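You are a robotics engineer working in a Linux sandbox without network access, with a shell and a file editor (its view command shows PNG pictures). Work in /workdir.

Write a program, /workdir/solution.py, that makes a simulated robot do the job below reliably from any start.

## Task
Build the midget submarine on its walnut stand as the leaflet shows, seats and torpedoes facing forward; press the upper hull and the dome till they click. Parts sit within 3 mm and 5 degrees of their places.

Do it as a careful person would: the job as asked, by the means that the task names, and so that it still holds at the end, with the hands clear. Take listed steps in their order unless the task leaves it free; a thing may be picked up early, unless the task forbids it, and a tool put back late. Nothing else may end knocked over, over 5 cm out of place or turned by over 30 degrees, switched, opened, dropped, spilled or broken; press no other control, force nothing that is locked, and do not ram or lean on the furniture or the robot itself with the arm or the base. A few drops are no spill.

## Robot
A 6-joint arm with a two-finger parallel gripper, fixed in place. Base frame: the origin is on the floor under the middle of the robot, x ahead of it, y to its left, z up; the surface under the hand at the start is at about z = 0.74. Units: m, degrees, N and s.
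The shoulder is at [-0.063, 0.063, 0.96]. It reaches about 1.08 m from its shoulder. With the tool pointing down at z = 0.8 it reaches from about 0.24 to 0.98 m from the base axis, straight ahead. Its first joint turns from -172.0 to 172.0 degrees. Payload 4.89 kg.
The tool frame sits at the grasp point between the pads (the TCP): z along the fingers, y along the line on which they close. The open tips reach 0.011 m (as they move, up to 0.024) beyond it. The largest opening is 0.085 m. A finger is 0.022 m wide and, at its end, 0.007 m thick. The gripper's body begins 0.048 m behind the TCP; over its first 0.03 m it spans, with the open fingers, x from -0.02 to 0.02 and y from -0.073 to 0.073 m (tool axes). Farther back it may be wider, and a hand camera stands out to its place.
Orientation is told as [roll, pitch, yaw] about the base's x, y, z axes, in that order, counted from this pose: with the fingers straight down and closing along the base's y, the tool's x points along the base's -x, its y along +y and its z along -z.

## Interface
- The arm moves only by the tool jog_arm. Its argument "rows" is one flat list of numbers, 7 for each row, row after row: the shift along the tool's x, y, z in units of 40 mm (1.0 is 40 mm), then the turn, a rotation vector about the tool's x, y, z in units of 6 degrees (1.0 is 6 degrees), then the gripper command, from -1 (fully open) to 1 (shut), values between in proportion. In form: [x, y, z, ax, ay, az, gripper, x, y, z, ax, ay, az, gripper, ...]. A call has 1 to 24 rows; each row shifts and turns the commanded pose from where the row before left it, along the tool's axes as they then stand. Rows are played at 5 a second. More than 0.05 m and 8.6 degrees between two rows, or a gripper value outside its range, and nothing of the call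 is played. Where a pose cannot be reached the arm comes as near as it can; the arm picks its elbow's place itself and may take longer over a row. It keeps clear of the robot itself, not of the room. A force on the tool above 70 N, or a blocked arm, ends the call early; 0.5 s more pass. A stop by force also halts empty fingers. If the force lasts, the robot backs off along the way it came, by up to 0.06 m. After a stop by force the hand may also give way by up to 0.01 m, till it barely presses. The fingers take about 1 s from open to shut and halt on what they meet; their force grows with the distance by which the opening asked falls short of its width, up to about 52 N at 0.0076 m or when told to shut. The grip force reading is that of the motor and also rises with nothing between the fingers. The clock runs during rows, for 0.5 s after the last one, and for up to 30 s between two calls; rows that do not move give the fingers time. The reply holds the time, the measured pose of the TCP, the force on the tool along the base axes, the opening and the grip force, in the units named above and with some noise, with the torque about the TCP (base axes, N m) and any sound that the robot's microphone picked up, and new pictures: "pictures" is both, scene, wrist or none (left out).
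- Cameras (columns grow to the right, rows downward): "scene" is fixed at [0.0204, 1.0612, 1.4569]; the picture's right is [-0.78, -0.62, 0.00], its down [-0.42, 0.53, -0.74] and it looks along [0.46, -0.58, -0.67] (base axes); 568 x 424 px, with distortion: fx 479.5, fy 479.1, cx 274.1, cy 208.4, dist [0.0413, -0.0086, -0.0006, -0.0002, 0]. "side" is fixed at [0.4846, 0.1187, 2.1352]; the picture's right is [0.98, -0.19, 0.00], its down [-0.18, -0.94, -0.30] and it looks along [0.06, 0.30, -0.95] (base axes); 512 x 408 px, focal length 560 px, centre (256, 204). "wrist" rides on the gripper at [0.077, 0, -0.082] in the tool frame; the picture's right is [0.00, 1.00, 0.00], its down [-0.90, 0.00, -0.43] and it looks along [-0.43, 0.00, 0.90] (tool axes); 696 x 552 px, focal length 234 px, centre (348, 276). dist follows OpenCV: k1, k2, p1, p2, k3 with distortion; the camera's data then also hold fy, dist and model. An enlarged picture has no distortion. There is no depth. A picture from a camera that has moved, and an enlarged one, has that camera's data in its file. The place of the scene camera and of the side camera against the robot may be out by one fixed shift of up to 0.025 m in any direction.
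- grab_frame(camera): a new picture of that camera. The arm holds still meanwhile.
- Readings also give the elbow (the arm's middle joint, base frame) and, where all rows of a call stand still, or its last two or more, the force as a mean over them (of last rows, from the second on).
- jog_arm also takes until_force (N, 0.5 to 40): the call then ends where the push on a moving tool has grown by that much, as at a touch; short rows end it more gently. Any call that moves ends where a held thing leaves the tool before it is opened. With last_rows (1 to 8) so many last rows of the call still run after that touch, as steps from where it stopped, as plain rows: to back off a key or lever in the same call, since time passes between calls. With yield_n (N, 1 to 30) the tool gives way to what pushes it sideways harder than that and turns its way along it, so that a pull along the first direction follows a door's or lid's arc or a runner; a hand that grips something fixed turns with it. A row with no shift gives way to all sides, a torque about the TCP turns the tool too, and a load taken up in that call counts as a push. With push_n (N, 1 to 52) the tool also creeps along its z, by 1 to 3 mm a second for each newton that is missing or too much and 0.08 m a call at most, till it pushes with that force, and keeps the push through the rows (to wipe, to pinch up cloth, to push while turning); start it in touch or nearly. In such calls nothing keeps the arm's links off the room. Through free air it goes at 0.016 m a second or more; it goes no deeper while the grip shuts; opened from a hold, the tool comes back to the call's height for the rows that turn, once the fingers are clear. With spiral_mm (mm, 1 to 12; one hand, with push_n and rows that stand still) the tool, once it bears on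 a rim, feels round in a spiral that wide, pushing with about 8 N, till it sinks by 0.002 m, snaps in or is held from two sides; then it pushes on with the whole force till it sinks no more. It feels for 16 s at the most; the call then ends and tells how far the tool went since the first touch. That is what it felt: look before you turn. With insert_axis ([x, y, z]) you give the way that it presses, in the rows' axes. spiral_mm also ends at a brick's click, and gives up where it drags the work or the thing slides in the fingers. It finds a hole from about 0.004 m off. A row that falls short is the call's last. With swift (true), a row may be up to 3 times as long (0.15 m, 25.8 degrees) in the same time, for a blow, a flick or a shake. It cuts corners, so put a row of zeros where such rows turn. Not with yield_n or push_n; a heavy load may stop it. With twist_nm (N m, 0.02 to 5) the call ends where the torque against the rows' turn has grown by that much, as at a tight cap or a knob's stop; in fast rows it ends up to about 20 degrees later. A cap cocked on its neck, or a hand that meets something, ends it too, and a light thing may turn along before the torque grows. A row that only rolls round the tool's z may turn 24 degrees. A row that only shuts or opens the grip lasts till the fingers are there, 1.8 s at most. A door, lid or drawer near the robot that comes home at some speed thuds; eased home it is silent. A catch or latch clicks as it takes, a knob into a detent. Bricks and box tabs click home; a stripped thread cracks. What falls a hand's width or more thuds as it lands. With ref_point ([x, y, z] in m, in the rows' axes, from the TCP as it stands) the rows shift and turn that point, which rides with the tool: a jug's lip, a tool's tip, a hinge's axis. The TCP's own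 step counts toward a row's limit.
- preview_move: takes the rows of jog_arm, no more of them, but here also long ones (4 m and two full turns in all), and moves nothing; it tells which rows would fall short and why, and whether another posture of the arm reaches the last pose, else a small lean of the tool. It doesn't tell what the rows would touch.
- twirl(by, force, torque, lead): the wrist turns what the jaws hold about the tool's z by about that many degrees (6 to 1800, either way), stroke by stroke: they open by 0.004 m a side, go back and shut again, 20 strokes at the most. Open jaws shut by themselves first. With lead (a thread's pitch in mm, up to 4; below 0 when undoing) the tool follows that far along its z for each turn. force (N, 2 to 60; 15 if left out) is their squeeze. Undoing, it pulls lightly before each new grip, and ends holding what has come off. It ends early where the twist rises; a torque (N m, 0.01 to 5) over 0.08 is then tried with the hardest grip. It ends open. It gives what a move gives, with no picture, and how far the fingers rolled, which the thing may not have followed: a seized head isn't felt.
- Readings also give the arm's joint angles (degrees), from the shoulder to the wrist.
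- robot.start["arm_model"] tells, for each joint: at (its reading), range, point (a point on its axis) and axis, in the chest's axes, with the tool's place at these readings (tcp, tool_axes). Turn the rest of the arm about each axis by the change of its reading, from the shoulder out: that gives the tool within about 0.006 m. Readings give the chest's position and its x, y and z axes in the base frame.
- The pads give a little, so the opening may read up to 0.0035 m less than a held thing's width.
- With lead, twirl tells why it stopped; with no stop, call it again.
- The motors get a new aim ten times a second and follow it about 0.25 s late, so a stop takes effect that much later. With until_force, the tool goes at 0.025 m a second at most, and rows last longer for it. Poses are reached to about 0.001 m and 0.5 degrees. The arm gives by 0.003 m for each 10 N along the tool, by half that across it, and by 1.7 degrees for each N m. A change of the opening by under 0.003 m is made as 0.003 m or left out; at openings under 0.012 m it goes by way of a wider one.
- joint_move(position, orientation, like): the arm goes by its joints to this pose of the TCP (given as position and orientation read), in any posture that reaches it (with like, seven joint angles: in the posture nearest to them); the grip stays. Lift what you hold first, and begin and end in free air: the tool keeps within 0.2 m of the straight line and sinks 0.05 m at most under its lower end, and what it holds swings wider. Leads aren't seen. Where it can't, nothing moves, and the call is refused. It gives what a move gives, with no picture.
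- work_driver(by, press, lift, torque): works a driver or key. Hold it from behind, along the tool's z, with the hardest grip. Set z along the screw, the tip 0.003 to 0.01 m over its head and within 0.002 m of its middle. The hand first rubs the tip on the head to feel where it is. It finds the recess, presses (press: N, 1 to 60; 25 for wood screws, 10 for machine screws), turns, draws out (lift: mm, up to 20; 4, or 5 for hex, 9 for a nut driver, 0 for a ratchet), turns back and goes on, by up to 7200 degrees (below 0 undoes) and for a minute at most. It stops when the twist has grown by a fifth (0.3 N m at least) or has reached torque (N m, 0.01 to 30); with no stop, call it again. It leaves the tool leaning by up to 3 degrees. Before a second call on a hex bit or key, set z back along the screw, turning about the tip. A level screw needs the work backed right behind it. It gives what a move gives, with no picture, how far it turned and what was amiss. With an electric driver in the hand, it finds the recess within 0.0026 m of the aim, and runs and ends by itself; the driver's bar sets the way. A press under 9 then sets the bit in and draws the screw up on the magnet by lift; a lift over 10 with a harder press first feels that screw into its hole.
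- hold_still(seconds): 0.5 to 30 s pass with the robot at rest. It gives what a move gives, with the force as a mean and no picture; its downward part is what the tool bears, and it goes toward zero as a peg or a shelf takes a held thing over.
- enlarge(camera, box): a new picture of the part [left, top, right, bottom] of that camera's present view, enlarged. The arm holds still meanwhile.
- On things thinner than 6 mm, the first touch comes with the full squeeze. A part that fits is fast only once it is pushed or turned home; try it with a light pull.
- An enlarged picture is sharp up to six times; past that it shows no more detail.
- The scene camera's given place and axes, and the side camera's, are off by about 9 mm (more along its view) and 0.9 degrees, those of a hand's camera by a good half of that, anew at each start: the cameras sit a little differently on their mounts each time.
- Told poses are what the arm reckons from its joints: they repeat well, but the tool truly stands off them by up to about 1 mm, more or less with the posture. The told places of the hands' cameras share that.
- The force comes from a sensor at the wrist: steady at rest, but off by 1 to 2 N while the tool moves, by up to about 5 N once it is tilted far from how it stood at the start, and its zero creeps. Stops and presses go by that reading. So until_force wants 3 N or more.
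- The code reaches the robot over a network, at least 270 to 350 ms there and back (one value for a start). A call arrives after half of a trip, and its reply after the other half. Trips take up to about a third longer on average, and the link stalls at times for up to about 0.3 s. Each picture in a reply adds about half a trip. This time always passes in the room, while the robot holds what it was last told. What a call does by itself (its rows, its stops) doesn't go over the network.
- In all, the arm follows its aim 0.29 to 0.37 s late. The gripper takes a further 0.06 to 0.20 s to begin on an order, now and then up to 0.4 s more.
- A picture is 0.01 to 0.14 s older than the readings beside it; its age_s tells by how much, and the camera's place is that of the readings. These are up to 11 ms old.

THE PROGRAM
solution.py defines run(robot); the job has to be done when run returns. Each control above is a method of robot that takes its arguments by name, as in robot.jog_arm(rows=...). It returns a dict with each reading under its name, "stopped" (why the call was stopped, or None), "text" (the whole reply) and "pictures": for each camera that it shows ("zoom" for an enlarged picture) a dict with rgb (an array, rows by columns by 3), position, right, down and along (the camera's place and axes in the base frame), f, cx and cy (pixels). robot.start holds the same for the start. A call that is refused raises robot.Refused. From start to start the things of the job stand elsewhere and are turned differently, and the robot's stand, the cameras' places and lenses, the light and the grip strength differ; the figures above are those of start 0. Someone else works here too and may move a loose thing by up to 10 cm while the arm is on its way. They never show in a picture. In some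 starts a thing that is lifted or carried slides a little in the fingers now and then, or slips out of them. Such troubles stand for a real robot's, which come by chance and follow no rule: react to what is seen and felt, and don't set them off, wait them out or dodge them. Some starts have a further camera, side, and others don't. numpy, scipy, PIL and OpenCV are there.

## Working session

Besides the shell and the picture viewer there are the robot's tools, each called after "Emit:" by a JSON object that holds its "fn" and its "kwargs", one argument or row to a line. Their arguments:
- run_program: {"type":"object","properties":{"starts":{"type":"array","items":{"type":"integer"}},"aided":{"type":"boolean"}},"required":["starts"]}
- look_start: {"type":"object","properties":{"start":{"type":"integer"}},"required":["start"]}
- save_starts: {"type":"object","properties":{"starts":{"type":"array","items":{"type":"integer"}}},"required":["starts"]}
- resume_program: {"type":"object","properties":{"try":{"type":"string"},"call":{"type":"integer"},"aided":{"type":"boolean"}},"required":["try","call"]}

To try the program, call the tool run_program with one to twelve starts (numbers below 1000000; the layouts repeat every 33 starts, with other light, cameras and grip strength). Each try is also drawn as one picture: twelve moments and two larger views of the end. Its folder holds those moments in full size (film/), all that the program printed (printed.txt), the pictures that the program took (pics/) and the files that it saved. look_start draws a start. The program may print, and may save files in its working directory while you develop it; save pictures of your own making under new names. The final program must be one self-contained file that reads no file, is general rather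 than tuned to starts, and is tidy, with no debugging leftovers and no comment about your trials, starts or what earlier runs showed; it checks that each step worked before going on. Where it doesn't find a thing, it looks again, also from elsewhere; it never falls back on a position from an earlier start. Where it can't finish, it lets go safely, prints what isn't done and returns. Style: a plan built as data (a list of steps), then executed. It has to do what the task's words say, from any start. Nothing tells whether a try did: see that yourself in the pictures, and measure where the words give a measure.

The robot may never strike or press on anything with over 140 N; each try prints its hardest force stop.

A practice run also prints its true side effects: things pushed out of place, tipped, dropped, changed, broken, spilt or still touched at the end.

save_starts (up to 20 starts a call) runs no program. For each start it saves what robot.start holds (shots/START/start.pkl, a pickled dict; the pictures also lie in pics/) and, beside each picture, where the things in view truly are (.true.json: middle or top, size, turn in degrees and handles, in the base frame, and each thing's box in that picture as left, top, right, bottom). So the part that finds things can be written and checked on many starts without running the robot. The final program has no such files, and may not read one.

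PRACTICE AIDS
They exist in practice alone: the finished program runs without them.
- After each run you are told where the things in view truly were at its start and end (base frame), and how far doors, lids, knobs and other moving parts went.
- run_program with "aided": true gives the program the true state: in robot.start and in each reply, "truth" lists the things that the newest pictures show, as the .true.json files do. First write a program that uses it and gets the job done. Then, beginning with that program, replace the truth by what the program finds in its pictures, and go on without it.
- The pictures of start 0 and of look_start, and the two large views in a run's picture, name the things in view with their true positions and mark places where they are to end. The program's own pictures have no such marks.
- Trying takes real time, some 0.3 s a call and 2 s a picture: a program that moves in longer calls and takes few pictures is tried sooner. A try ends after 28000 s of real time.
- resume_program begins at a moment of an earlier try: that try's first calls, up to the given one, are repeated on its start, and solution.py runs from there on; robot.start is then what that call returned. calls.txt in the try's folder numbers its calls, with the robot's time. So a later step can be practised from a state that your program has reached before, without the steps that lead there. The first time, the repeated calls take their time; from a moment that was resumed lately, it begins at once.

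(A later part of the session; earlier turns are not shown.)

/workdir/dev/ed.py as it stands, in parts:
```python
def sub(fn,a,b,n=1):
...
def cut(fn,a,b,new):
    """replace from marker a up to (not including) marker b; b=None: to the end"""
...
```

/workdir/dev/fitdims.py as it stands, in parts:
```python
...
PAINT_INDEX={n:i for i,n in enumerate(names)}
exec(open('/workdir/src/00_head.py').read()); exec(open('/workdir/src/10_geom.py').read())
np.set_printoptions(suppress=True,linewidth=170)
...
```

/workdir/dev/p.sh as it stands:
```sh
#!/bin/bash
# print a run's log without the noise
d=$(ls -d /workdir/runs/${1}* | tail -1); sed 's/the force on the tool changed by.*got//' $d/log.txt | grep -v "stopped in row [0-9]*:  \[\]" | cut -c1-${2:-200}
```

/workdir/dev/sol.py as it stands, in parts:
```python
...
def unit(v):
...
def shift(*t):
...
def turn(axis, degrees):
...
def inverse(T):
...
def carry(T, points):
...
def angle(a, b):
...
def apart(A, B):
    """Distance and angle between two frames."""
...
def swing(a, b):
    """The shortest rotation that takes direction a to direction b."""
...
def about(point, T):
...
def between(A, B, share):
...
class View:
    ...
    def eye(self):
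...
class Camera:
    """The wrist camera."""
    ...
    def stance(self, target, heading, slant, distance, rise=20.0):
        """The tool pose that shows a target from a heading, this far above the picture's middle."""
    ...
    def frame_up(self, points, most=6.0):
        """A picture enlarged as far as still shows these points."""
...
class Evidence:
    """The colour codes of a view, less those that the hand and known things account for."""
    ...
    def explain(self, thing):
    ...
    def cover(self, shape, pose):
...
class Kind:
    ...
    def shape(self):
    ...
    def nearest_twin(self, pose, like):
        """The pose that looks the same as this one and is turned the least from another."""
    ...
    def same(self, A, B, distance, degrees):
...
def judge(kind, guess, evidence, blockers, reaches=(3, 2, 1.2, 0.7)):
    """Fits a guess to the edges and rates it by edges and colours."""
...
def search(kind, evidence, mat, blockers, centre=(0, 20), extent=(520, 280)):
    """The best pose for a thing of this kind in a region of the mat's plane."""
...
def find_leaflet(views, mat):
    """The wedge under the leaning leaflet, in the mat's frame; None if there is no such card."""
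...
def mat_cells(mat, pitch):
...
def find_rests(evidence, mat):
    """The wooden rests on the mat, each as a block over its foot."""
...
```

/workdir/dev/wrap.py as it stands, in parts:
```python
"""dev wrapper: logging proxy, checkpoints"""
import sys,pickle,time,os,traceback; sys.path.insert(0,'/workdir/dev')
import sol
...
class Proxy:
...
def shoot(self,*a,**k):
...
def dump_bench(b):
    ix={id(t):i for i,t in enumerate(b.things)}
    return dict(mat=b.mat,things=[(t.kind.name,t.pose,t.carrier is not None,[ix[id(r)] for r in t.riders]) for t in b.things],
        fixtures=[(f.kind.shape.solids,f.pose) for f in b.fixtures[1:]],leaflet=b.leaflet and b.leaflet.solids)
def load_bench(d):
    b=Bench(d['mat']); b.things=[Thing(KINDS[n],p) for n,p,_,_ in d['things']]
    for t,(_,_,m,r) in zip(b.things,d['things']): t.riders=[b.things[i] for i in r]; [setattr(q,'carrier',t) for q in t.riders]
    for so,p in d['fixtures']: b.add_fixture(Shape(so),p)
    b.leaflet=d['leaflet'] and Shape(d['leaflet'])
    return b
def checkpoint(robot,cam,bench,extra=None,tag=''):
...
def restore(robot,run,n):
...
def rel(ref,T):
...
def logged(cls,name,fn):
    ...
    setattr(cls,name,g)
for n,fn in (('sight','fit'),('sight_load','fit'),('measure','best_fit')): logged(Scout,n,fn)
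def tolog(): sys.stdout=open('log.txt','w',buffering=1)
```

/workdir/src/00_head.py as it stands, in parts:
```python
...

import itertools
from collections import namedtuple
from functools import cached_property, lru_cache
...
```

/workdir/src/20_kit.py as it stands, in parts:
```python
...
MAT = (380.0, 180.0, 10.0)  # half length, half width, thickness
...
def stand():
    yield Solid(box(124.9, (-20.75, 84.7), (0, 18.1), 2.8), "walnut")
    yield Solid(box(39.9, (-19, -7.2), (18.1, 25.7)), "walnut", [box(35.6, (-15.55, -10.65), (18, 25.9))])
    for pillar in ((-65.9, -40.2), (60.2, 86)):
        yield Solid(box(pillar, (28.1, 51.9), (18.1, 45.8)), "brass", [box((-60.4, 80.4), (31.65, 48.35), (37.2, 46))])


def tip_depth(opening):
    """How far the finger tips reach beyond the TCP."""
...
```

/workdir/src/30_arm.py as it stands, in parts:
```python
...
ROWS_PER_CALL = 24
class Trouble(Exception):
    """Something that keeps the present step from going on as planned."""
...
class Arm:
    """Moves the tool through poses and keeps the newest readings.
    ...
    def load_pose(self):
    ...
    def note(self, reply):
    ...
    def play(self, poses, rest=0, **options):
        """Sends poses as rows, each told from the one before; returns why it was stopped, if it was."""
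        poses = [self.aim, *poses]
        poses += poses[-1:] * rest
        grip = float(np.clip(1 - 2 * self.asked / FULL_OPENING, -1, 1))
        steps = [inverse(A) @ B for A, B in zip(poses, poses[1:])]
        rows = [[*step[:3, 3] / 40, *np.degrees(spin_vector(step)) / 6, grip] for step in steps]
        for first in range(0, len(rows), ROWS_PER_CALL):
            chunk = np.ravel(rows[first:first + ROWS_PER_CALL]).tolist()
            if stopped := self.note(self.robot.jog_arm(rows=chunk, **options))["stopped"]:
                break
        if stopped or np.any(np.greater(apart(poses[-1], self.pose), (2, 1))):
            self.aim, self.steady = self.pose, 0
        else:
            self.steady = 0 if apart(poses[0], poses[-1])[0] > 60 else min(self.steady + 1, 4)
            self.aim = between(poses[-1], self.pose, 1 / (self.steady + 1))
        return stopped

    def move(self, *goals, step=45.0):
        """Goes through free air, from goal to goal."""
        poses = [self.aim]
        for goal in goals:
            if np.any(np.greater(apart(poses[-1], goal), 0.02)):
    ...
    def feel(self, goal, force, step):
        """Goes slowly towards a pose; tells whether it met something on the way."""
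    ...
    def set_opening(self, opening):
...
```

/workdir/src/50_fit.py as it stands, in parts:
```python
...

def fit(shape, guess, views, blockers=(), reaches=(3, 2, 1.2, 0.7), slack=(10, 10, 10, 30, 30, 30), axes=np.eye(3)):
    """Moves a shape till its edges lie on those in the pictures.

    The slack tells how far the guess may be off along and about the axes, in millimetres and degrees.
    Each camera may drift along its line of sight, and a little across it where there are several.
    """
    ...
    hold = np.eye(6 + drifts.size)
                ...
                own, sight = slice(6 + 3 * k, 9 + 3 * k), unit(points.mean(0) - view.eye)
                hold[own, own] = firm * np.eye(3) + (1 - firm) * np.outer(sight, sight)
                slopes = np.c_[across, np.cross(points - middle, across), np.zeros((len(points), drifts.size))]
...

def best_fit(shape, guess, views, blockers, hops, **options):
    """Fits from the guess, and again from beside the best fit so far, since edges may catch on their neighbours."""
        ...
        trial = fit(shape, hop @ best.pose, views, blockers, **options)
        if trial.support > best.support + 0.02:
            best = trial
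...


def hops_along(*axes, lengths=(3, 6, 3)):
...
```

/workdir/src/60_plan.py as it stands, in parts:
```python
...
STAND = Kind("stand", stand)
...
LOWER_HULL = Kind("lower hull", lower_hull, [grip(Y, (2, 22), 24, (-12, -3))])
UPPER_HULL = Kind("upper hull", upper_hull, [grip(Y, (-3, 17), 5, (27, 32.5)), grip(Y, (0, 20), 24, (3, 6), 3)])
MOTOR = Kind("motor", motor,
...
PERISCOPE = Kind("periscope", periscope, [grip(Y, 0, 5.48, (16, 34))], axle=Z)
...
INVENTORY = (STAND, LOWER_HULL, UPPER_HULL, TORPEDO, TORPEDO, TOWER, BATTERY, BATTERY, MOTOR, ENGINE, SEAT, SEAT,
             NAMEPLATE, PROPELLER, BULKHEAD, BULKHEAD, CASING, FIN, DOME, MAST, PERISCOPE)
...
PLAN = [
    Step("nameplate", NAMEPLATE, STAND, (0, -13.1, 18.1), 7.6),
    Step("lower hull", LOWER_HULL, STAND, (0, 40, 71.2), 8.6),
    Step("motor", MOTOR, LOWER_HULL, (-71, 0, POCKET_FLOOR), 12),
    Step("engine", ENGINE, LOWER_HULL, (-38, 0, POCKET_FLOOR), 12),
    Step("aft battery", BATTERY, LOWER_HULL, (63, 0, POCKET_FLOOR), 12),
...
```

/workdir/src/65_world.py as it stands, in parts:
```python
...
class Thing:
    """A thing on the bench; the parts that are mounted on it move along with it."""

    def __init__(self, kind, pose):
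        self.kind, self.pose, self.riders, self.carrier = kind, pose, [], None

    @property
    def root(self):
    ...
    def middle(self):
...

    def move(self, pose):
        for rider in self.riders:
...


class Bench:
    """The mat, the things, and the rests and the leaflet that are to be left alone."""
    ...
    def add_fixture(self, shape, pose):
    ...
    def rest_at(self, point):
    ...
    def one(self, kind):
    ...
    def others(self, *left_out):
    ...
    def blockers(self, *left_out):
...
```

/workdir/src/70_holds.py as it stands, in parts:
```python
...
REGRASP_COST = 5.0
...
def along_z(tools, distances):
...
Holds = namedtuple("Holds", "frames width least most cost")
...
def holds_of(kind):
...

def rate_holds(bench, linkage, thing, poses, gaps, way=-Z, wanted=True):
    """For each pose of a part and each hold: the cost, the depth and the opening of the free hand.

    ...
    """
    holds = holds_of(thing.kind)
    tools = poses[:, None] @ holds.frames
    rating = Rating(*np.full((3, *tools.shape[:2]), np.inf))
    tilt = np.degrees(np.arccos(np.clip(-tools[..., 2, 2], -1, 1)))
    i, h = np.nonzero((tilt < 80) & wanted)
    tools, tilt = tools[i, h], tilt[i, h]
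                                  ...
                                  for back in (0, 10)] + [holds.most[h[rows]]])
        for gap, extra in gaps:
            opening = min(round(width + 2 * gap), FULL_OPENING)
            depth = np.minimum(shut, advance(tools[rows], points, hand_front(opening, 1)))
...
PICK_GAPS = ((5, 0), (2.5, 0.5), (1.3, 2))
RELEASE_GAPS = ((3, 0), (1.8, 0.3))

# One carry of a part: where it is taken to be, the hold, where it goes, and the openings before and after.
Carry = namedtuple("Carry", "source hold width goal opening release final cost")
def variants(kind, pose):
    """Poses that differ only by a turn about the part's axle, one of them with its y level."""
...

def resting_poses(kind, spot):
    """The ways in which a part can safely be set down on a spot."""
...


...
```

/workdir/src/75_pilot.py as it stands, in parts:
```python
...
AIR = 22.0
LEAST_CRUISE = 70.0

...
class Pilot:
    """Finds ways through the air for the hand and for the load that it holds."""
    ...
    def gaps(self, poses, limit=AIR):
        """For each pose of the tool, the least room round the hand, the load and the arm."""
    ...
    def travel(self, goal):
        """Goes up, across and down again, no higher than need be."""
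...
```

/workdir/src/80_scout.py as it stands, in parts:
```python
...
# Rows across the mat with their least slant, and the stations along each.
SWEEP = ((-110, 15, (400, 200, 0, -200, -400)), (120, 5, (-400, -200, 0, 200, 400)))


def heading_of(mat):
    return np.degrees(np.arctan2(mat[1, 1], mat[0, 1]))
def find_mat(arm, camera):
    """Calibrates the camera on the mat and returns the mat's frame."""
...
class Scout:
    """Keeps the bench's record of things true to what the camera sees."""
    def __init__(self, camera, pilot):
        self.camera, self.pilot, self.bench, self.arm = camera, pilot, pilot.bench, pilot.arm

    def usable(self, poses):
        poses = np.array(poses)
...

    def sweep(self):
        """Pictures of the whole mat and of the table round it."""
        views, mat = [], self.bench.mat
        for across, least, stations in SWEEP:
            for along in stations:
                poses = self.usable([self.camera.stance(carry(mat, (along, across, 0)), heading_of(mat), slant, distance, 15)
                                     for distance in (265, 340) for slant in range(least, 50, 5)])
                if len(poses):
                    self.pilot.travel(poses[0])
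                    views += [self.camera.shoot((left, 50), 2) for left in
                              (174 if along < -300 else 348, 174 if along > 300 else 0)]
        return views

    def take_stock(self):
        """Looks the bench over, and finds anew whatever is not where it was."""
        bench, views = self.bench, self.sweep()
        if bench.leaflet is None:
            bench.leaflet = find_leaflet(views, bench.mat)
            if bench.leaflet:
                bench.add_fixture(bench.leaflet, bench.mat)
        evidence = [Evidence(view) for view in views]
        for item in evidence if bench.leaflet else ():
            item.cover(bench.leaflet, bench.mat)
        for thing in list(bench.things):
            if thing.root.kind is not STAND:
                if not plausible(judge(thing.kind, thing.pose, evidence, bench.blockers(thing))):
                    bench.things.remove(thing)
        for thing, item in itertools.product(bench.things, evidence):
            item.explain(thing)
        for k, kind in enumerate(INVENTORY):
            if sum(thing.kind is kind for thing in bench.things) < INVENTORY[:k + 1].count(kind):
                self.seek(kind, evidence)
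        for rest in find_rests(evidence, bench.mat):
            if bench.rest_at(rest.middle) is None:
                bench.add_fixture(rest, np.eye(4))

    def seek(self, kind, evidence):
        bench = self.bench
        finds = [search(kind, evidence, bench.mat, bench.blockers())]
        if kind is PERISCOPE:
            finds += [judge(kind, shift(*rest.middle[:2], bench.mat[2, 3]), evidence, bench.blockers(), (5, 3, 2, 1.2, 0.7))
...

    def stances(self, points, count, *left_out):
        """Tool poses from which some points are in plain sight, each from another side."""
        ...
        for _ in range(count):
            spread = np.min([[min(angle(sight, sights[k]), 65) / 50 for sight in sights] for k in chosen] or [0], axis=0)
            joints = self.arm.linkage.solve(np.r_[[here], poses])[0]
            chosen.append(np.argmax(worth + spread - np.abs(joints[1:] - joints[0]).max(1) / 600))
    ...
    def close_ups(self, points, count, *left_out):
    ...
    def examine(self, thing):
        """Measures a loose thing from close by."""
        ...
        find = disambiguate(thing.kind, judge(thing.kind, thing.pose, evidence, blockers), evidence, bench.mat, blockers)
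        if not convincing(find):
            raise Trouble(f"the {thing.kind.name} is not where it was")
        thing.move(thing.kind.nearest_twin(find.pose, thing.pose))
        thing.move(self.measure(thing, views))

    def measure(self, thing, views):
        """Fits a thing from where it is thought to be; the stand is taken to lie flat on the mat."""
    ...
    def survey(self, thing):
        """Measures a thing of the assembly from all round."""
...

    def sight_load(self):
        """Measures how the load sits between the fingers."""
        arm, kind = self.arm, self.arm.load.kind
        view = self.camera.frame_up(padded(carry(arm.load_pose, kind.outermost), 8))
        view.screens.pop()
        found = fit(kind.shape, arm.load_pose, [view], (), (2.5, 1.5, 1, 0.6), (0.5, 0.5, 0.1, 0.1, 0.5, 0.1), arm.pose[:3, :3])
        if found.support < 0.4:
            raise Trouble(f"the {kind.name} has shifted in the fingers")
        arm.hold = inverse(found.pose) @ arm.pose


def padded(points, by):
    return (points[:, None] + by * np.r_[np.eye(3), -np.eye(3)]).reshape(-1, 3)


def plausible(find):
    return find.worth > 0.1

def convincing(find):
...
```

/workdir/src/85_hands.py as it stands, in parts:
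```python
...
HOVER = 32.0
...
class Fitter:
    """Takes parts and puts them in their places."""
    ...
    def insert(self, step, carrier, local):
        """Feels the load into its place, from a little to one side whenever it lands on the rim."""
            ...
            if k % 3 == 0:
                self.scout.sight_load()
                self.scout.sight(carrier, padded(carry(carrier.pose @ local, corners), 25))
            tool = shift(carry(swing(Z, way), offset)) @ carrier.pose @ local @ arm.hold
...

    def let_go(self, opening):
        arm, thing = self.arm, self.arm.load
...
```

View /tmp/a.png

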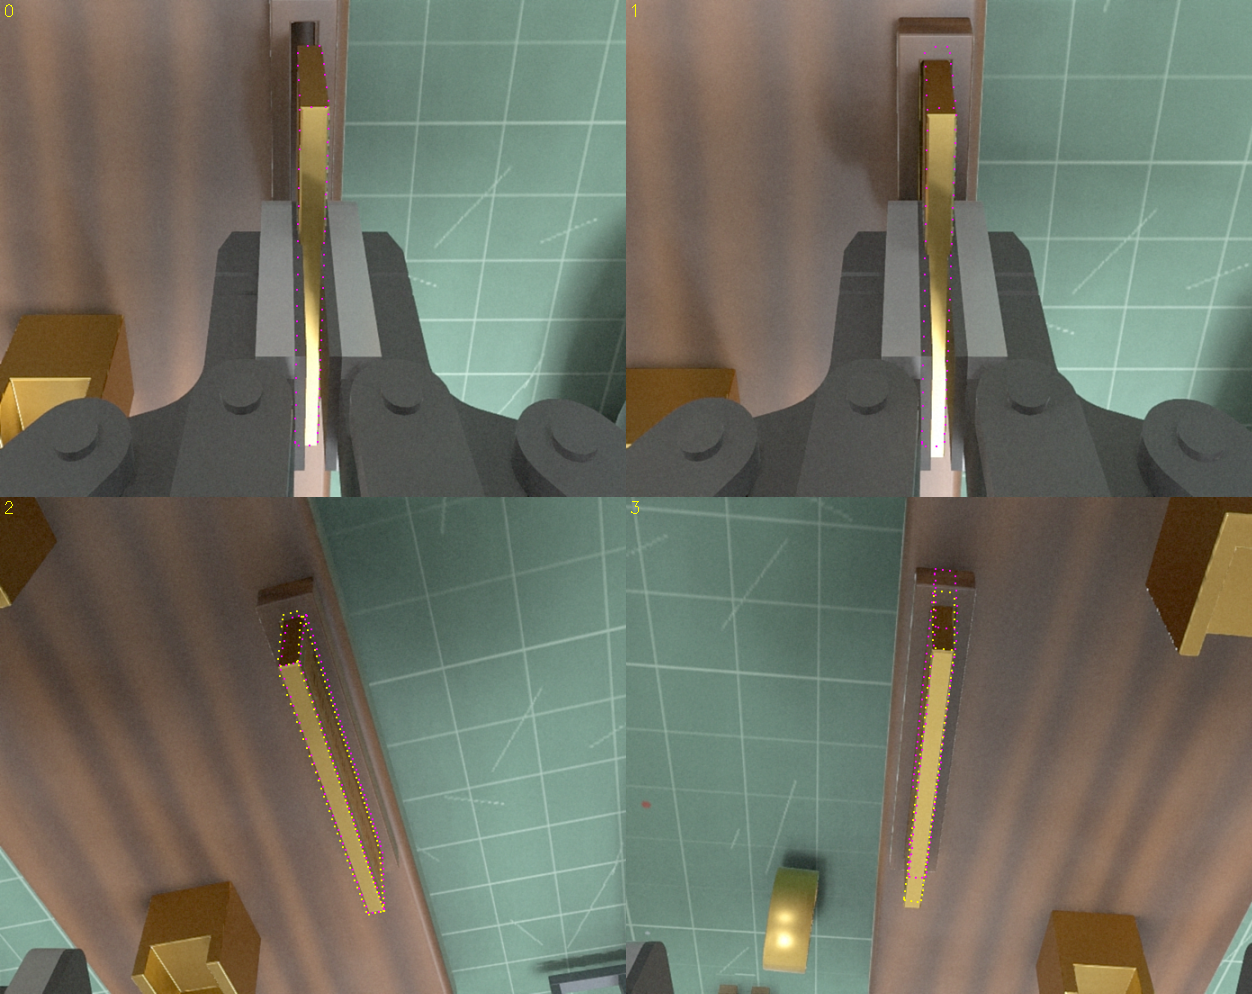

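```bash
cd /workdir; python - <<'E'
import sys; sys.path.insert(0,'/workdir/dev')
from ed import *
sub('src/60_plan.py','(0, -13.1, 18.1), 7.6','(0, -13.1, 19.6), 6.1')
sub('src/20_kit.py','(-15.55, -10.65), (18, 25.9))','(-15.55, -10.65), (19.6, 25.9))')
sub('src/50_fit.py','if trial.support > best.support + 0.02:','if (trial.support - 0.37) * trial.length > (best.support - 0.35) * best.length:')
sub('src/75_pilot.py','LEAST_CRUISE = 70.0','LEAST_CRUISE = 50.0')
# ---- arm: slips, sounds, refusals
cut('src/30_arm.py','        for first in range(0, len(rows), ROWS_PER_CALL):','    def move(','''        for first in range(0, len(rows), ROWS_PER_CALL):
            chunk = np.ravel(rows[first:first + ROWS_PER_CALL]).tolist()
            if stopped := self.note(self.robot.jog_arm(rows=chunk, **options))["stopped"]:
                break
        if stopped or np.any(np.greater(apart(poses[-1], self.pose), (2, 1))):
            self.aim, self.steady = self.pose, 0
        else:
            self.steady = 0 if apart(poses[0], poses[-1])[0] > 60 else min(self.steady + 1, 4)
            self.aim = between(poses[-1], self.pose, 1 / (self.steady + 1))
        if self.load and (self.opening < self.asked + 1.5 or "left the tool" in (stopped or "")):
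            self.load = None
            raise Trouble("it slipped out of the fingers")
        return stopped

''')
# ---- holds
sub('src/70_holds.py','''def rate_holds(bench, linkage, thing, poses, gaps, way=-Z, wanted=True):''','''def rate_holds(bench, linkage, thing, holds, poses, gaps, way=-Z):''')
sub('src/70_holds.py','''    holds = holds_of(thing.kind)
    tools = poses[:, None] @ holds.frames
''','''    tools = poses[:, None] @ holds.frames
''')
sub('src/70_holds.py','np.nonzero((tilt < 80) & wanted)','np.nonzero(tilt < 80)')
sub('src/70_holds.py','''        for gap, extra in gaps:
''','''        for gap, extra in gaps if len(rows) else ():
''')
cut('src/70_holds.py','def resting_poses(',None,'''def steady_downs(kind):
    return [down for down, margin in sorted(kind.footings, key=lambda footing: -footing[1])[:6] if margin > 14]


def lay_bys(bench, thing, downs):
    """For a few free spots on the mat, the poses in which a part would lie there with these sides down."""
    kind, pitch = thing.kind, 4.0
    cells = mat_cells(bench.mat, pitch)

    def cell_of(points):
        index = (carry(inverse(bench.mat), points)[..., :2] + MAT[:2]) / pitch
        return tuple(np.clip(index[..., k], 0, cells.shape[1 - k] - 1).astype(int) for k in (1, 0))

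    free = np.pad(np.ones(np.subtract(cells.shape[:2], 2), np.uint8), 1)
    for other in bench.others(thing):
        cv2.fillConvexPoly(free, cv2.convexHull(np.int32(cell_of(other.points)[::-1]).T), 0)
    room = pitch * cv2.distanceTransform(free, cv2.DIST_L2, 5)
    worth = np.minimum(room, 70) - np.abs(np.linalg.norm(cells[..., :2], axis=2) - 700) / 12
    found = []
    for _ in range(3):
        spot = cells[np.unravel_index(worth.argmax(), worth.shape)]
        worth[np.linalg.norm(cells - spot, axis=2) < 110] = -np.inf
        poses = [shift(spot + Z * ((kind.outermost - kind.shape.middle) @ down).max()) @ turn(Z, yaw)
                 @ swing(down, -Z) @ shift(-kind.shape.middle) for down in downs for yaw in range(0, 360, 15)]
        if poses := [pose for pose in poses if room[cell_of(carry(pose, kind.coarse_skin))].min() > 8]:
            found.append(np.array(poses))
    return found


def plan_carry(bench, linkage, thing, goals, way):
    """The first carry of the cheapest way to one of the goals.

    Where the hand cannot turn the part far enough in one go, it is laid on the mat and taken anew;
    failing that, it is set down aslant so that it falls over to a better side.
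    """
    def rate(poses, *how):
        return rate_holds(bench, linkage, thing, holds, poses, *how)

    def cheapest(option):
        return (take.cost.min(0) + option[0].min(0)).min()

    kind, holds = thing.kind, holds_of(thing.kind)
    sources = np.array(variants(kind, thing.pose))
    take, put = rate(sources, PICK_GAPS), rate(goals, RELEASE_GAPS, way)
    options = [(put.cost, put, goals, True)]
    if cheapest(options[0]) > REGRASP_COST + 1:
        stages = [(rate(poses, PICK_GAPS[:2]), poses) for poses in lay_bys(bench, thing, steady_downs(kind))]
        onward = put.cost.min(0)
        for _ in range(3):
            costs = [rating.cost + REGRASP_COST + (rating.cost + onward).min(1, keepdims=True) for rating, _ in stages]
            onward = np.min([onward] + [cost.min(0) for cost in costs], axis=0)
        options += [(cost, *stage, False) for cost, stage in zip(costs, stages)]
    if min(map(cheapest, options)) == np.inf:
        for poses in lay_bys(bench, thing, LEANS):
            rating = rate(poses, PICK_GAPS[:2])
            options.append((rating.cost + 8 * np.arccos(poses[:, 2, 2:3]), rating, poses, False))
    cost, put, goals, final = min(options, key=cheapest)
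    turned = np.arccos(np.clip((np.einsum("aij,bij->ab", sources[:, :3, :3], goals[:, :3, :3]) - 1) / 2, -1, 1))
    facing = (sources[:, None] @ holds.frames)[..., :3, 0] @ bench.mat[:3, 1]
    total = (take.cost + 0.15 * facing)[:, None] + cost + 0.1 * turned[..., None]
    s, g, h = np.unravel_index(total.argmin(), total.shape)
    if total[s, g, h] == np.inf:
        raise Trouble("there is no way to hold it")
    hold = along_z(holds.frames[h], min(take.depth[s, h], put.depth[g, h]))
    return Carry(sources[s], hold, holds.width[h], goals[g], take.opening[s, h], put.opening[g, h], final, total[s, g, h])
''')
sub('src/70_holds.py','RELEASE_GAPS = ((3, 0), (1.8, 0.3))\n','RELEASE_GAPS = ((3, 0), (1.8, 0.3))\nLEANS = [carry(turn(axis, degrees), -Z) for axis in (X, Y) for degrees in (30, 45, 60, 75, 90)]\n')
# ---- scout
cut('src/80_scout.py','    def sweep(self):','    def stances(','''    def sweep(self):
        """Pictures of the whole mat and of the table round it, each time from other sides."""
        views, mat, heading = [], self.bench.mat, heading_of(self.bench.mat) + next(self.headings)
        for across, least, stations in SWEEP:
            for along in stations:
                poses = self.usable([self.camera.stance(carry(mat, (along, across, 0)), heading, slant, distance, 15)
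                                     for distance in (265, 340) for slant in range(least, 50, 5)])
                if len(poses):
                    self.pilot.travel(poses[0])
                    views += [self.camera.shoot((left, 50), 2) for left in
                              (174 if along < -300 else 348, 174 if along > 300 else 0)]
        return views

    def take_stock(self, focus=None):
        """Looks the bench over, most closely round a focus, and finds anew whatever is not where it was."""
        bench, views = self.bench, [] if focus is None else self.close_ups(padded(focus[None], 70), 3)
        views += self.sweep()
        if bench.leaflet is None:
            bench.leaflet = find_leaflet(views, bench.mat)
            if bench.leaflet:
                bench.add_fixture(bench.leaflet, bench.mat)
        evidence = [Evidence(view) for view in views]
        for item in evidence if bench.leaflet else ():
            item.cover(bench.leaflet, bench.mat)
        for thing in list(bench.things):
            if thing.root.kind is not STAND:
                find = judge(thing.kind, thing.pose, evidence, bench.blockers(thing))
                if not plausible(find) or find.worth < 0.6 * thing.worth:
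                    bench.things.remove(thing)
        for thing, item in itertools.product(bench.things, evidence):
            item.explain(thing)
        for k, kind in enumerate(INVENTORY):
            if sum(thing.kind is kind for thing in bench.things) < INVENTORY[:k + 1].count(kind):
                self.seek(kind, evidence)
        for rest in find_rests(evidence, bench.mat):
            if bench.rest_at(rest.middle) is None:
                bench.add_fixture(rest, np.eye(4))
        if stand := bench.one(STAND):
            self.survey(stand)

    def seek(self, kind, evidence):
        """Searches the mat and the table for a thing, and then the stand and the boat."""
        bench, stand = self.bench, self.bench.one(STAND)
        finds = [search(kind, evidence, bench.mat, bench.blockers())]
        if kind is PERISCOPE:
            finds += [judge(kind, shift(*rest.middle[:2], bench.mat[2, 3]), evidence, bench.blockers(), (5, 3, 2, 1.2, 0.7))
                      for rest in find_rests(evidence, bench.mat)]
        for level in LEDGES if stand and max(find.worth for find in finds) < 0.5 else ():
            finds.append(search(kind, evidence, stand.pose @ shift(0, 35, level), bench.blockers(), (0, 0), (170, 70)))
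        find = max(finds, key=lambda find: find.worth)
        if plausible(find):
            bench.things.append(Thing(kind, kind.nearest_twin(find.pose, bench.mat), find.worth))
            for item in evidence:
                item.explain(bench.things[-1])

''')
sub('src/80_scout.py','''        self.camera, self.pilot, self.bench, self.arm = camera, pilot, pilot.bench, pilot.arm
''','''        self.camera, self.pilot, self.bench, self.arm = camera, pilot, pilot.bench, pilot.arm
        self.headings = itertools.cycle((0, 25, -25, 60, -60))
''')
sub('src/80_scout.py','''(120, 5, (-400, -200, 0, 200, 400)))
''','''(120, 5, (-400, -200, 0, 200, 400)))
# The heights over the mat at which a fallen part may lie on the stand or in the boat.
LEDGES = (18, 60)
''')
sub('src/80_scout.py','''            spread = np.min([[min(angle(sight, sights[k]), 65) / 50 for sight in sights] for k in chosen] or [0], axis=0)
''','''            spread = np.min([np.minimum(3 * np.abs(np.cross(unit(sights), unit(sights[k]))[:, 2]), 1.2) for k in chosen] or [0], axis=0)
''')
cut('src/80_scout.py','        if not convincing(find):','        thing.move(thing.kind.nearest_twin','''        if not convincing(find):
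            find = search(thing.kind, evidence, bench.mat, blockers, carry(inverse(bench.mat), thing.middle)[:2], (50, 50))
        if not convincing(find):
            bench.things.remove(thing)
            raise Trouble(f"the {thing.kind.name} is not where it was")
''')
cut('src/80_scout.py','    def sight_load(','def padded(','''    def sight_load(self):
        """Measures how the load sits between the fingers; tells whether it has slid."""
        arm, kind, axes = self.arm, self.arm.load.kind, self.arm.pose[:3, :3]
        view = self.camera.frame_up(padded(carry(arm.load_pose, kind.outermost), 12))
        view.screens.pop()
        found = fit(kind.shape, arm.load_pose, [view], (), (2.5, 1.5, 1, 0.6), (0.5, 0.5, 0.1, 0.1, 0.5, 0.1), axes)
        hops = hops_along(axes[:, 0], axes[:, 2]) + [about(arm.pose[:3, 3], turn(axes[:, 1], degrees)) for degrees in (5, -5, 12, -12)]
        free = best_fit(kind.shape, arm.load_pose, [view], (), hops * 2, slack=(8, 0.3, 8, 0.3, 15, 0.3), axes=axes, drift=0.01)
        slid = not kind.same(free.pose, found.pose, 1.2, 1.2) and merit(free) > 1.05 * merit(found)
        found = free if slid else found
        if found.support < 0.4:
            raise Trouble(f"the {kind.name} has shifted in the fingers")
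        arm.hold = inverse(found.pose) @ arm.pose
        return slid


''')
sub('src/50_fit.py','slack=(10, 10, 10, 30, 30, 30), axes=np.eye(3)):','slack=(10, 10, 10, 30, 30, 30), axes=np.eye(3),\n        drift=1.0):')
sub('src/50_fit.py','firm * np.eye(3) + (1 - firm) * np.outer(sight, sight)','firm * np.eye(3) + (drift ** -2 - firm) * np.outer(sight, sight)')
sub('src/50_fit.py','if (trial.support - 0.37) * trial.length > (best.support - 0.35) * best.length:','if merit(trial) > merit(best) + 0.02 * best.length:')
sub('src/50_fit.py','def best_fit(','''def merit(found):
    """The length of the edges that were found, less a share for those that were not."""
    return (found.support - 0.35) * found.length


def best_fit(''')
sub('src/65_world.py','''    def __init__(self, kind, pose):
        self.kind, self.pose, self.riders, self.carrier = kind, pose, [], None
''','''    def __init__(self, kind, pose, worth=0.0):
        self.kind, self.pose, self.worth = kind, pose, worth
        self.riders, self.carrier = [], None
''')
# ---- hands
sub('src/85_hands.py','''                self.scout.sight_load()
''','''                if self.scout.sight_load():
                    self.check_hold(carrier.pose @ local, way)
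''')
cut('src/85_hands.py','    def let_go(',None,'''    def rate_hold(self, poses, way=-Z):
        """What it would cost to set the load into each pose, held as it is."""
        arm = self.arm
        holds = Holds(*map(np.array, ([arm.hold], [arm.opening], [-1.0], [0.0], [0.0])))
        return rate_holds(self.bench, arm.linkage, arm.load, holds, poses, RELEASE_GAPS, way).cost[:, 0]

    def check_hold(self, goal, way):
        if self.rate_hold(goal[None], way)[0] == np.inf:
            raise Trouble("it has slid too far in the fingers")

    def set_down(self, goal, opening):
        arm, above = self.arm, shift(0, 0, 20)
        self.pilot.travel(above @ goal @ arm.hold)
        with contextlib.suppress(Trouble):
            self.scout.sight_load()
        if not arm.feel(shift(0, 0, -6) @ goal @ arm.hold, 4, 2):
            arm.feel(shift(0, 0, -25) @ arm.aim, 4, 2)
        self.let_go(opening)

    def put_back(self):
        """Lays the load where it was taken from, or else on a free spot."""
        load = self.arm.load
        places = lay_bys(self.bench, load, steady_downs(load.kind)) + [load.pose[None]]
        places += lay_bys(self.bench, load, [-self.arm.load_pose[2, :3]])
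        costs = np.concatenate([np.minimum(self.rate_hold(poses), 99) + 0.3 * k for k, poses in enumerate(places)])
        self.set_down(np.concatenate(places)[costs.argmin()], self.arm.opening + 6)

    def let_go(self, opening):
        arm, thing = self.arm, self.arm.load
        thing.pose, arm.load = arm.load_pose, None
        self.bench.things.append(thing)
        arm.set_opening(opening)
        arm.move(arm.aim @ shift(0, 0, -HOVER), step=8)

    def withdraw(self):
        """Empties the hand and takes it out from among the things."""
        arm = self.arm
        if arm.load:
            self.put_back()
        elif self.pilot.gaps(arm.pose[None], 10)[0] < 10:
            arm.set_opening(max(arm.asked, arm.opening + 5))
            arm.feel(arm.aim @ shift(0, 0, -HOVER), 15, 5)
''')
sub('src/00_head.py','import itertools\n','import contextlib\nimport itertools\n')
E
cat > src/90_build.py <<'E'


# ---------------------------------------------------------------- carrying out the plan

TRIES_PER_STEP = 12


class Builder:
    """Works through the steps of the plan."""

    def __init__(self, scout):
        self.scout, self.fitter, self.bench, self.arm = scout, Fitter(scout), scout.bench, scout.arm
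        self.done, self.surveyed, self.focus = {}, False, None

    def left(self):
        return [step for step in PLAN if step.label not in self.done]

    def build(self):
        tries = Counter()
        while self.left() and tries[(step := self.left()[0]).label] < TRIES_PER_STEP:
            tries[step.label] += 1
            try:
                if not self.surveyed:
                    self.fitter.withdraw()
                    self.scout.take_stock(self.focus)
                    self.surveyed = True
                self.advance(step)
            except Trouble as trouble:
                print(f"{step.label}: {trouble}")
                self.surveyed, self.focus = False, np.r_[self.arm.pose[:2, 3], self.bench.mat[2, 3] + 20]

    def advance(self, step):
        """Carries the step's part once: to its place or, if it has to be turned over, to a spot on the mat."""
        bench, fitter = self.bench, self.fitter
        carrier = bench.one(step.carrier)
        loose = [thing for thing in bench.things if thing.kind is step.kind and not thing.carrier]
        if not carrier or not loose:
            raise Trouble(f"the {(step.kind if carrier else step.carrier).name} is not in sight")
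        place = carrier.pose @ shift(step.place)
        part = min(loose, key=lambda thing: apart(thing.pose, place)[0])
        self.scout.examine(part)
        goals = np.array([goal for twin in step.kind.twins for goal in variants(step.kind, place @ twin)])
        plan = plan_carry(bench, self.arm.linkage, part, goals, place[:3, :3] @ step.way)
        local = inverse(carrier.pose) @ plan.goal
        fitter.take(part, plan)
        if not plan.final:
            return fitter.set_down(plan.goal, plan.release)
        fitter.insert(step, carrier, local)
        fitter.let_go(plan.release)
        self.check(step, part, carrier)

    def check(self, step, part, carrier):
        views = self.scout.close_ups(padded(part.points, 8), 2, part)
        carrier.root.move(self.scout.measure(carrier, views) @ inverse(carrier.pose) @ carrier.root.pose)
        part.move(self.scout.measure(part, views))
        if not step.kind.same(part.pose, carrier.pose @ shift(step.place), 2.4, 4):
            raise Trouble("it does not sit in its place")
        part.carrier, self.done[step.label] = carrier, part
        carrier.riders.append(part)
E
sed -i 's/^from collections import namedtuple/from collections import Counter, namedtuple/' src/00_head.py
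python - <<'E'
import sys; sys.path.insert(0,'/workdir/dev')
from ed import *
sub('dev/wrap.py',"for n,fn in (('sight','fit'),('sight_load','fit'),('measure','best_fit')): logged(Scout,n,fn)","""for n,fn in (('sight','fit'),('measure','best_fit')): logged(Scout,n,fn)
_sl=Scout.sight_load
def sl(self):
    a=self.arm; g=a.load_pose; out=[]; f0,b0=sol.fit,sol.best_fit
    def f(*x,**k):
        r=f0(*x,**k)
        if not out: out.append(r)
        return r
    def b(*x,**k): r=b0(*x,**k); out.append(r); return r
    sol.fit,sol.best_fit=f,b; slid=None
    try: slid=_sl(self); return slid
    finally:
        sol.fit,sol.best_fit=f0,b0; print('    load #%d'%a.robot.n,'SLID' if slid else '',*['%s %.2f/%d |'%(rel(g,r.pose),r.support,r.length) for r in out])
        with open('fits.pkl','ab') as fh: pickle.dump(dict(name='load',kind=a.load.kind.name,guess=g,pose=a.load_pose,views=[a.robot.n]),fh)
Scout.sight_load=sl
_seek=Scout.seek
def seek(self,kind,ev):
    n=len(self.bench.things); _seek(self,kind,ev); t=self.bench.things[-1] if len(self.bench.things)>n else None
    if getattr(self,'n_stock',0)>1 or not t or t.worth<.3: print('    seek',kind.name,t and '%.2f %s tilt %d'%(t.worth,carry(inverse(self.bench.mat),t.middle).round(),angle(t.pose[:3,2],Z)))
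Scout.seek=seek
_ts=Scout.take_stock
def ts(self,*a): self.n_stock=getattr(self,'n_stock',0)+1; _ts(self,*a); print('  stock taken t=%.0f cpu=%.0f'%(self.arm.reply['time_s'],time.process_time()))
Scout.take_stock=ts""")
sub('dev/wrap.py',"[ix[id(r)] for r in t.riders]) for t in b.things],","[ix[id(r)] for r in t.riders]) for t in b.things],worth=[t.worth for t in b.things],")
sub('dev/wrap.py',"    for so,p in d['fixtures']","    for t,w in zip(b.things,d.get('worth',[])): t.worth=w\n    for so,p in d['fixtures']")
E
./build.sh
cat > solution.py <<'E'
import sys; sys.path.insert(0,'/workdir/dev')
from wrap import *
RUN,CALL='020_start9',60
MAXF={'upper hull':48,'dome':30}
class B(Builder):
    def check(s,step,part,carrier):
        try: Builder.check(s,step,part,carrier)
        finally: g=carrier.pose@shift(step.place); print('  RESULT',step.label,rel(g,step.kind.nearest_twin(part.pose,g)))
        checkpoint(s.arm.robot,s.scout.camera,s.bench,{k:s.bench.things.index(t) for k,t in s.done.items()},step.label)
class F(Fitter):
    def take(s,thing,plan):
        print(thing.kind.name,'final %d cost %.1f w %.1f open %d/%d tilt %d>%d'%(plan.final,plan.cost,plan.width,plan.opening,plan.release,angle((plan.source@plan.hold)[:3,2],-Z),angle((plan.goal@plan.hold)[:3,2],-Z)),'tip',carry(plan.hold,(0,0,tip_depth(plan.width))),'axis',plan.hold[:3,1].round())
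        Fitter.take(s,thing,plan)
    def press(s,step,tool,way):
        arm=s.arm; where=lambda:rel(tool@inverse(arm.hold),arm.load_pose)
        print('  in',where())
        if not Fitter.press(s,step,tool,way): return False
        f0=arm.force; out=[]
        for k in range(22):
            arm.play([shift(way*2)@arm.aim],2); d=(tool[:3,3]-arm.pose[:3,3])@way; f=-(arm.force-f0)@way; out.append('%.1f:%.0f'%(d,f))
            if f>MAXF.get(step.label,20) or d<-3: break
        print('  push',' '.join(out),where()); out=[]; n=0
        for k in range(14):
            arm.play([shift(-way*(max(f/3,1)))@arm.aim],2); d=(tool[:3,3]-arm.pose[:3,3])@way; f=-(arm.force-f0)@way; out.append('%.1f:%.0f'%(d,f)); n+=f<1.5
            if f<-3 or n>2: break
        print('  pull',' '.join(out))
        arm.feel(shift(way*6)@tool,5,1); print('  again',where())
        return True
def run(robot):
    tolog(); done=None
    if RUN: robot,arm,cam,bench,done=restore(robot,RUN,CALL); scout=Scout(cam,Pilot(arm,bench)); scout.n_stock=1
    else: robot=Proxy(robot); arm=Arm(robot); cam=Camera(arm); bench=Bench(find_mat(arm,cam)); scout=Scout(cam,Pilot(arm,bench))
    b=B(scout); b.fitter=F(scout); b.surveyed=bool(RUN); b.done={k:bench.things[i] for k,i in (done or {}).items()}
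    sol.TRIES_PER_STEP=4
    try: b.build()
    except Exception: traceback.print_exc(file=sys.stdout)
E
```

```text
(no output)
```

Emit:
{"fn": "resume_program", "kwargs": {
  "try": "020_start9",
  "call": 60
}}

```text
start 9: the program ran to its end; ended at 558 s after 251 calls; force stops 0; side effects: none; picture: runs/021_start9/film.png
truly, at the start (base frame, m): lower hull middle [0.376, 0.564, 0.77], turned -45.0 degrees; blue electric motor middle [0.4, 0.676, 0.764], turned -134.0 degrees; green diesel engine middle [0.479, 0.726, 0.764], turned 146.0 degrees; cream bulkhead middle [0.518, 0.793, 0.766], turned -45.0 degrees; crew seat middle [0.5, 0.678, 0.764], turned 112.0 degrees; red battery bank middle [0.449, 0.62, 0.762], turned 144.0 degrees; cream bulkhead middle [0.468, 0.843, 0.766], turned -45.0 degrees; crew seat middle [0.458, 0.783, 0.764], turned -176.0 degrees; red battery bank middle [0.371, 0.795, 0.762], turned 43.0 degrees; conning tower middle [0.827, 0.239, 0.769], turned -141.0 degrees; silver periscope middle [0.85, 0.355, 0.785], turned -45.0 degrees; black air mast middle [0.791, 0.436, 0.772], turned 35.0 degrees; bow casing middle [0.696, 0.346, 0.756], turned -47.0 degrees; tail fin middle [0.752, 0.293, 0.767], turned 44.0 degrees; ring propeller middle [0.613, 0.421, 0.764], turned 41.0 degrees; red-nosed torpedo middle [0.619, 0.692, 0.765], turned -45.0 degrees
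truly, at the end (base frame, m): lower hull middle [0.614, 0.54, 0.809], turned -45.0 degrees; blue electric motor middle [0.4, 0.676, 0.764], turned -134.0 degrees; green diesel engine middle [0.479, 0.726, 0.764], turned 146.0 degrees; cream bulkhead middle [0.518, 0.793, 0.766], turned -45.0 degrees; crew seat middle [0.5, 0.678, 0.764], turned 112.0 degrees; red battery bank middle [0.449, 0.62, 0.762], turned 144.0 degrees; cream bulkhead middle [0.468, 0.843, 0.766], turned -45.0 degrees; crew seat middle [0.457, 0.783, 0.764], turned -176.0 degrees; red battery bank middle [0.371, 0.795, 0.762], turned 43.0 degrees; conning tower middle [0.827, 0.238, 0.769], turned -141.0 degrees; silver periscope middle [0.85, 0.355, 0.785], turned -45.0 degrees; black air mast middle [0.791, 0.435, 0.772], turned 35.0 degrees; bow casing middle [0.696, 0.346, 0.756], turned -47.0 degrees; tail fin middle [0.752, 0.293, 0.767], turned 44.0 degrees; ring propeller middle [0.613, 0.421, 0.764], turned 41.0 degrees; red-nosed torpedo middle [0.619, 0.692, 0.765], turned -45.0 degrees
```

```bash
cd /workdir; dev/p.sh 021 170 | head -150
```

```text
    measure nameplate #64: t[-0.    0.   -0.02] r[ 0.04  0.02 -0.01] sup 0.81 len 226
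nameplate final 1 cost 0.0 w 4.1 open 14/10 tilt 0>0 tip [ 0.   -0.    8.58] axis [ 0. -1.  0.]
    sight nameplate #67: t[ 0.47 -0.08 -0.01] r[-0.    0.    0.16] sup 0.78 len 144
    load #73  t[-0.26  0.01  0.01] r[-0.   -0.02 -0.04] 0.92/85 | t[-0.42  0.05  0.03] r[-0.02  0.21 -0.18] 0.84/107 |
    sight stand #74: t[ 0.37 -0.25 -0.03] r[0.   0.   0.04] sup 0.62 len 448
  in t[-0.41  0.51 -0.41] r[0.2  0.17 0.26]
  push -0.4:3 -0.4:9 -0.5:13 -0.5:17 -0.6:21 t[-0.36  1.08 -0.61] r[0.2  0.07 0.16]
  pull -0.6:5 -0.6:2 -0.6:0 0.6:-0 1.3:-1
  again t[ 0.01  0.37 -0.11] r[0.2  0.17 0.26]
    measure stand #94: t[ 0.77 -0.41  0.42] r[-0.   -0.   -0.06] sup 0.69 len 757
    measure nameplate #94: t[ 0.02  0.36 -0.06] r[1.17 0.04 0.22] sup 0.82 len 156
  RESULT nameplate t[-0.73  1.13 -0.68] r[1.37 0.22 0.54]
== checkpoint 94 nameplate t=188 cpu=6
    measure lower hull #98: t[ 0.   -0.    0.01] r[ 0.01 -0.    0.  ] sup 0.72 len 2523
lower hull final 1 cost 0.0 w 48.0 open 58/54 tilt 0>0 tip [ 12.   0. -13.] axis [0. 1. 0.]
    sight lower hull #100: t[0.25 0.43 0.02] r[ 0.    0.   -0.13] sup 0.70 len 2212
   #105 jog_arm t=213.5 {} 12 [405.8 548.6 868.5] [0.3, -0.1, -44.9] F [-1.1, 1.0, 0.1] M [-0.13, -0.1, 0.01] op 0.0397 0.0 | stopped in row 4: the held thing left the to
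lower hull: it slipped out of the fingers
    seek lower hull 0.86 [-191. -119.   25.] tilt 6
    measure stand #147: t[-0.96  0.83 -0.2 ] r[0.   0.   0.09] sup 0.65 len 1535
  stock taken t=278 cpu=20
    measure lower hull #151: t[-0.01 -0.01  0.02] r[-0.   -0.01 -0.01] sup 0.70 len 2273
lower hull final 1 cost 0.0 w 48.0 open 58/54 tilt 6>0 tip [ 12.   0. -13.] axis [0. 1. 0.]
    sight lower hull #153: t[ 0.24 -0.1   0.02] r[ 0.   -0.   -0.05] sup 0.69 len 2247
   #156 jog_arm t=297.9 {} 5 [386.9 541.9 824.1] [6.0, 1.8, -39.9] F [-0.3, 0.9, -0.9] M [-0.13, -0.05, -0.03] op 0.04 0.1 | stopped in row 5: the held thing left the too
lower hull: it slipped out of the fingers
    seek lower hull 0.79 [-188. -113.   23.] tilt 7
    measure stand #198: t[ 0.02 -0.29  0.3 ] r[ 0.   -0.   -0.07] sup 0.64 len 1583
  stock taken t=361 cpu=32
    measure lower hull #202: t[-0.  0.  0.] r[0. 0. 0.] sup 0.73 len 2297
lower hull final 1 cost 0.1 w 48.0 open 58/54 tilt 7>0 tip [ 12.   0. -13.] axis [0. 1. 0.]
    sight lower hull #204: t[0.39 0.23 0.05] r[ 0.    0.01 -0.09] sup 0.67 len 2233
    load #209  t[-0.24  0.04 -0.01] r[-0.   -0.    0.07] 0.64/1953 | t[-0.04  0.06 -0.27] r[-0.03  0.01  0.09] 0.65/1960 |
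    sight stand #210: t[-0.08  0.54 -0.01] r[ 0.   -0.   -0.19] sup 0.87 len 388
  in t[ 0.02 -0.01  2.77] r[ 0.2  -0.03 -0.  ]
  push 2.8:3 2.7:8 2.7:12 2.7:14 2.7:18 2.1:19 -1.6:17 -1.6:20 -1.6:23 t[ 0.1   2.97 -1.65] r[ 1.   -0.13  0.19]
  pull -1.6:10 -1.6:2 -1.5:1 -1.5:-1 -1.3:-2
  again t[ 0.03  1.53 -1.45] r[ 0.9  -0.14 -0.1 ]
    measure stand #233: t[ 0.15 -1.27 -0.24] r[ 0.    0.   -0.19] sup 0.64 len 946
    measure lower hull #233: t[0.68 0.43 2.14] r[-6.96  0.12  0.09] sup 0.74 len 2250
  RESULT lower hull t[0.43 3.19 1.22] r[-6.07 -0.02  0.16]
lower hull: it does not sit in its place
    measure stand #275: t[-0.17 -0.27  0.01] r[0.   0.   0.27] sup 0.65 len 998
  stock taken t=492 cpu=44
    measure lower hull #279: t[-0.  0.  0.] r[ 0. -0. -0.] sup 0.74 len 2420
lower hull final 1 cost 0.0 w 48.0 open 58/54 tilt 6>0 tip [ 12.   0. -13.] axis [ 0. -1.  0.]
    sight lower hull #281: t[-0.21  0.49  0.05] r[-0.   -0.    0.02] sup 0.66 len 2387
    load #286  t[ 0.12 -0.12 -0.  ] r[-0.01  0.01  0.01] 0.62/2093 | t[ 0.14 -0.11  0.01] r[-0.09  0.01  0.02] 0.63/2093 |
    sight stand #287: t[ 0.12  0.04 -0.01] r[-0.   -0.   -0.12] sup 0.85 len 623
  in t[-0.54 -0.24  3.03] r[ 0.09 -0.03 -0.02]
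  push 2.9:4 2.9:8 2.9:11 2.8:15 2.8:19 2.3:20 -1.4:16 -1.4:19 -1.5:22 t[-0.27  2.72 -1.48] r[ 1.09 -0.03 -0.02]
  pull -1.5:9 -1.5:4 -1.5:2 -1.5:-0 -1.4:-2 -1.3:-4
  again t[-0.14  1.43 -1.15] r[ 0.79  0.07 -0.12]
    measure stand #311: t[ 0.19 -2.82  0.19] r[ 0.   -0.   -0.09] sup 0.63 len 780
    measure lower hull #311: t[-0.19  0.21  2.53] r[-7.02 -0.06  0.03] sup 0.73 len 2654
  RESULT lower hull t[-0.59  4.42  1.19] r[-6.24  0.01  0.  ]
lower hull: it does not sit in its place
```

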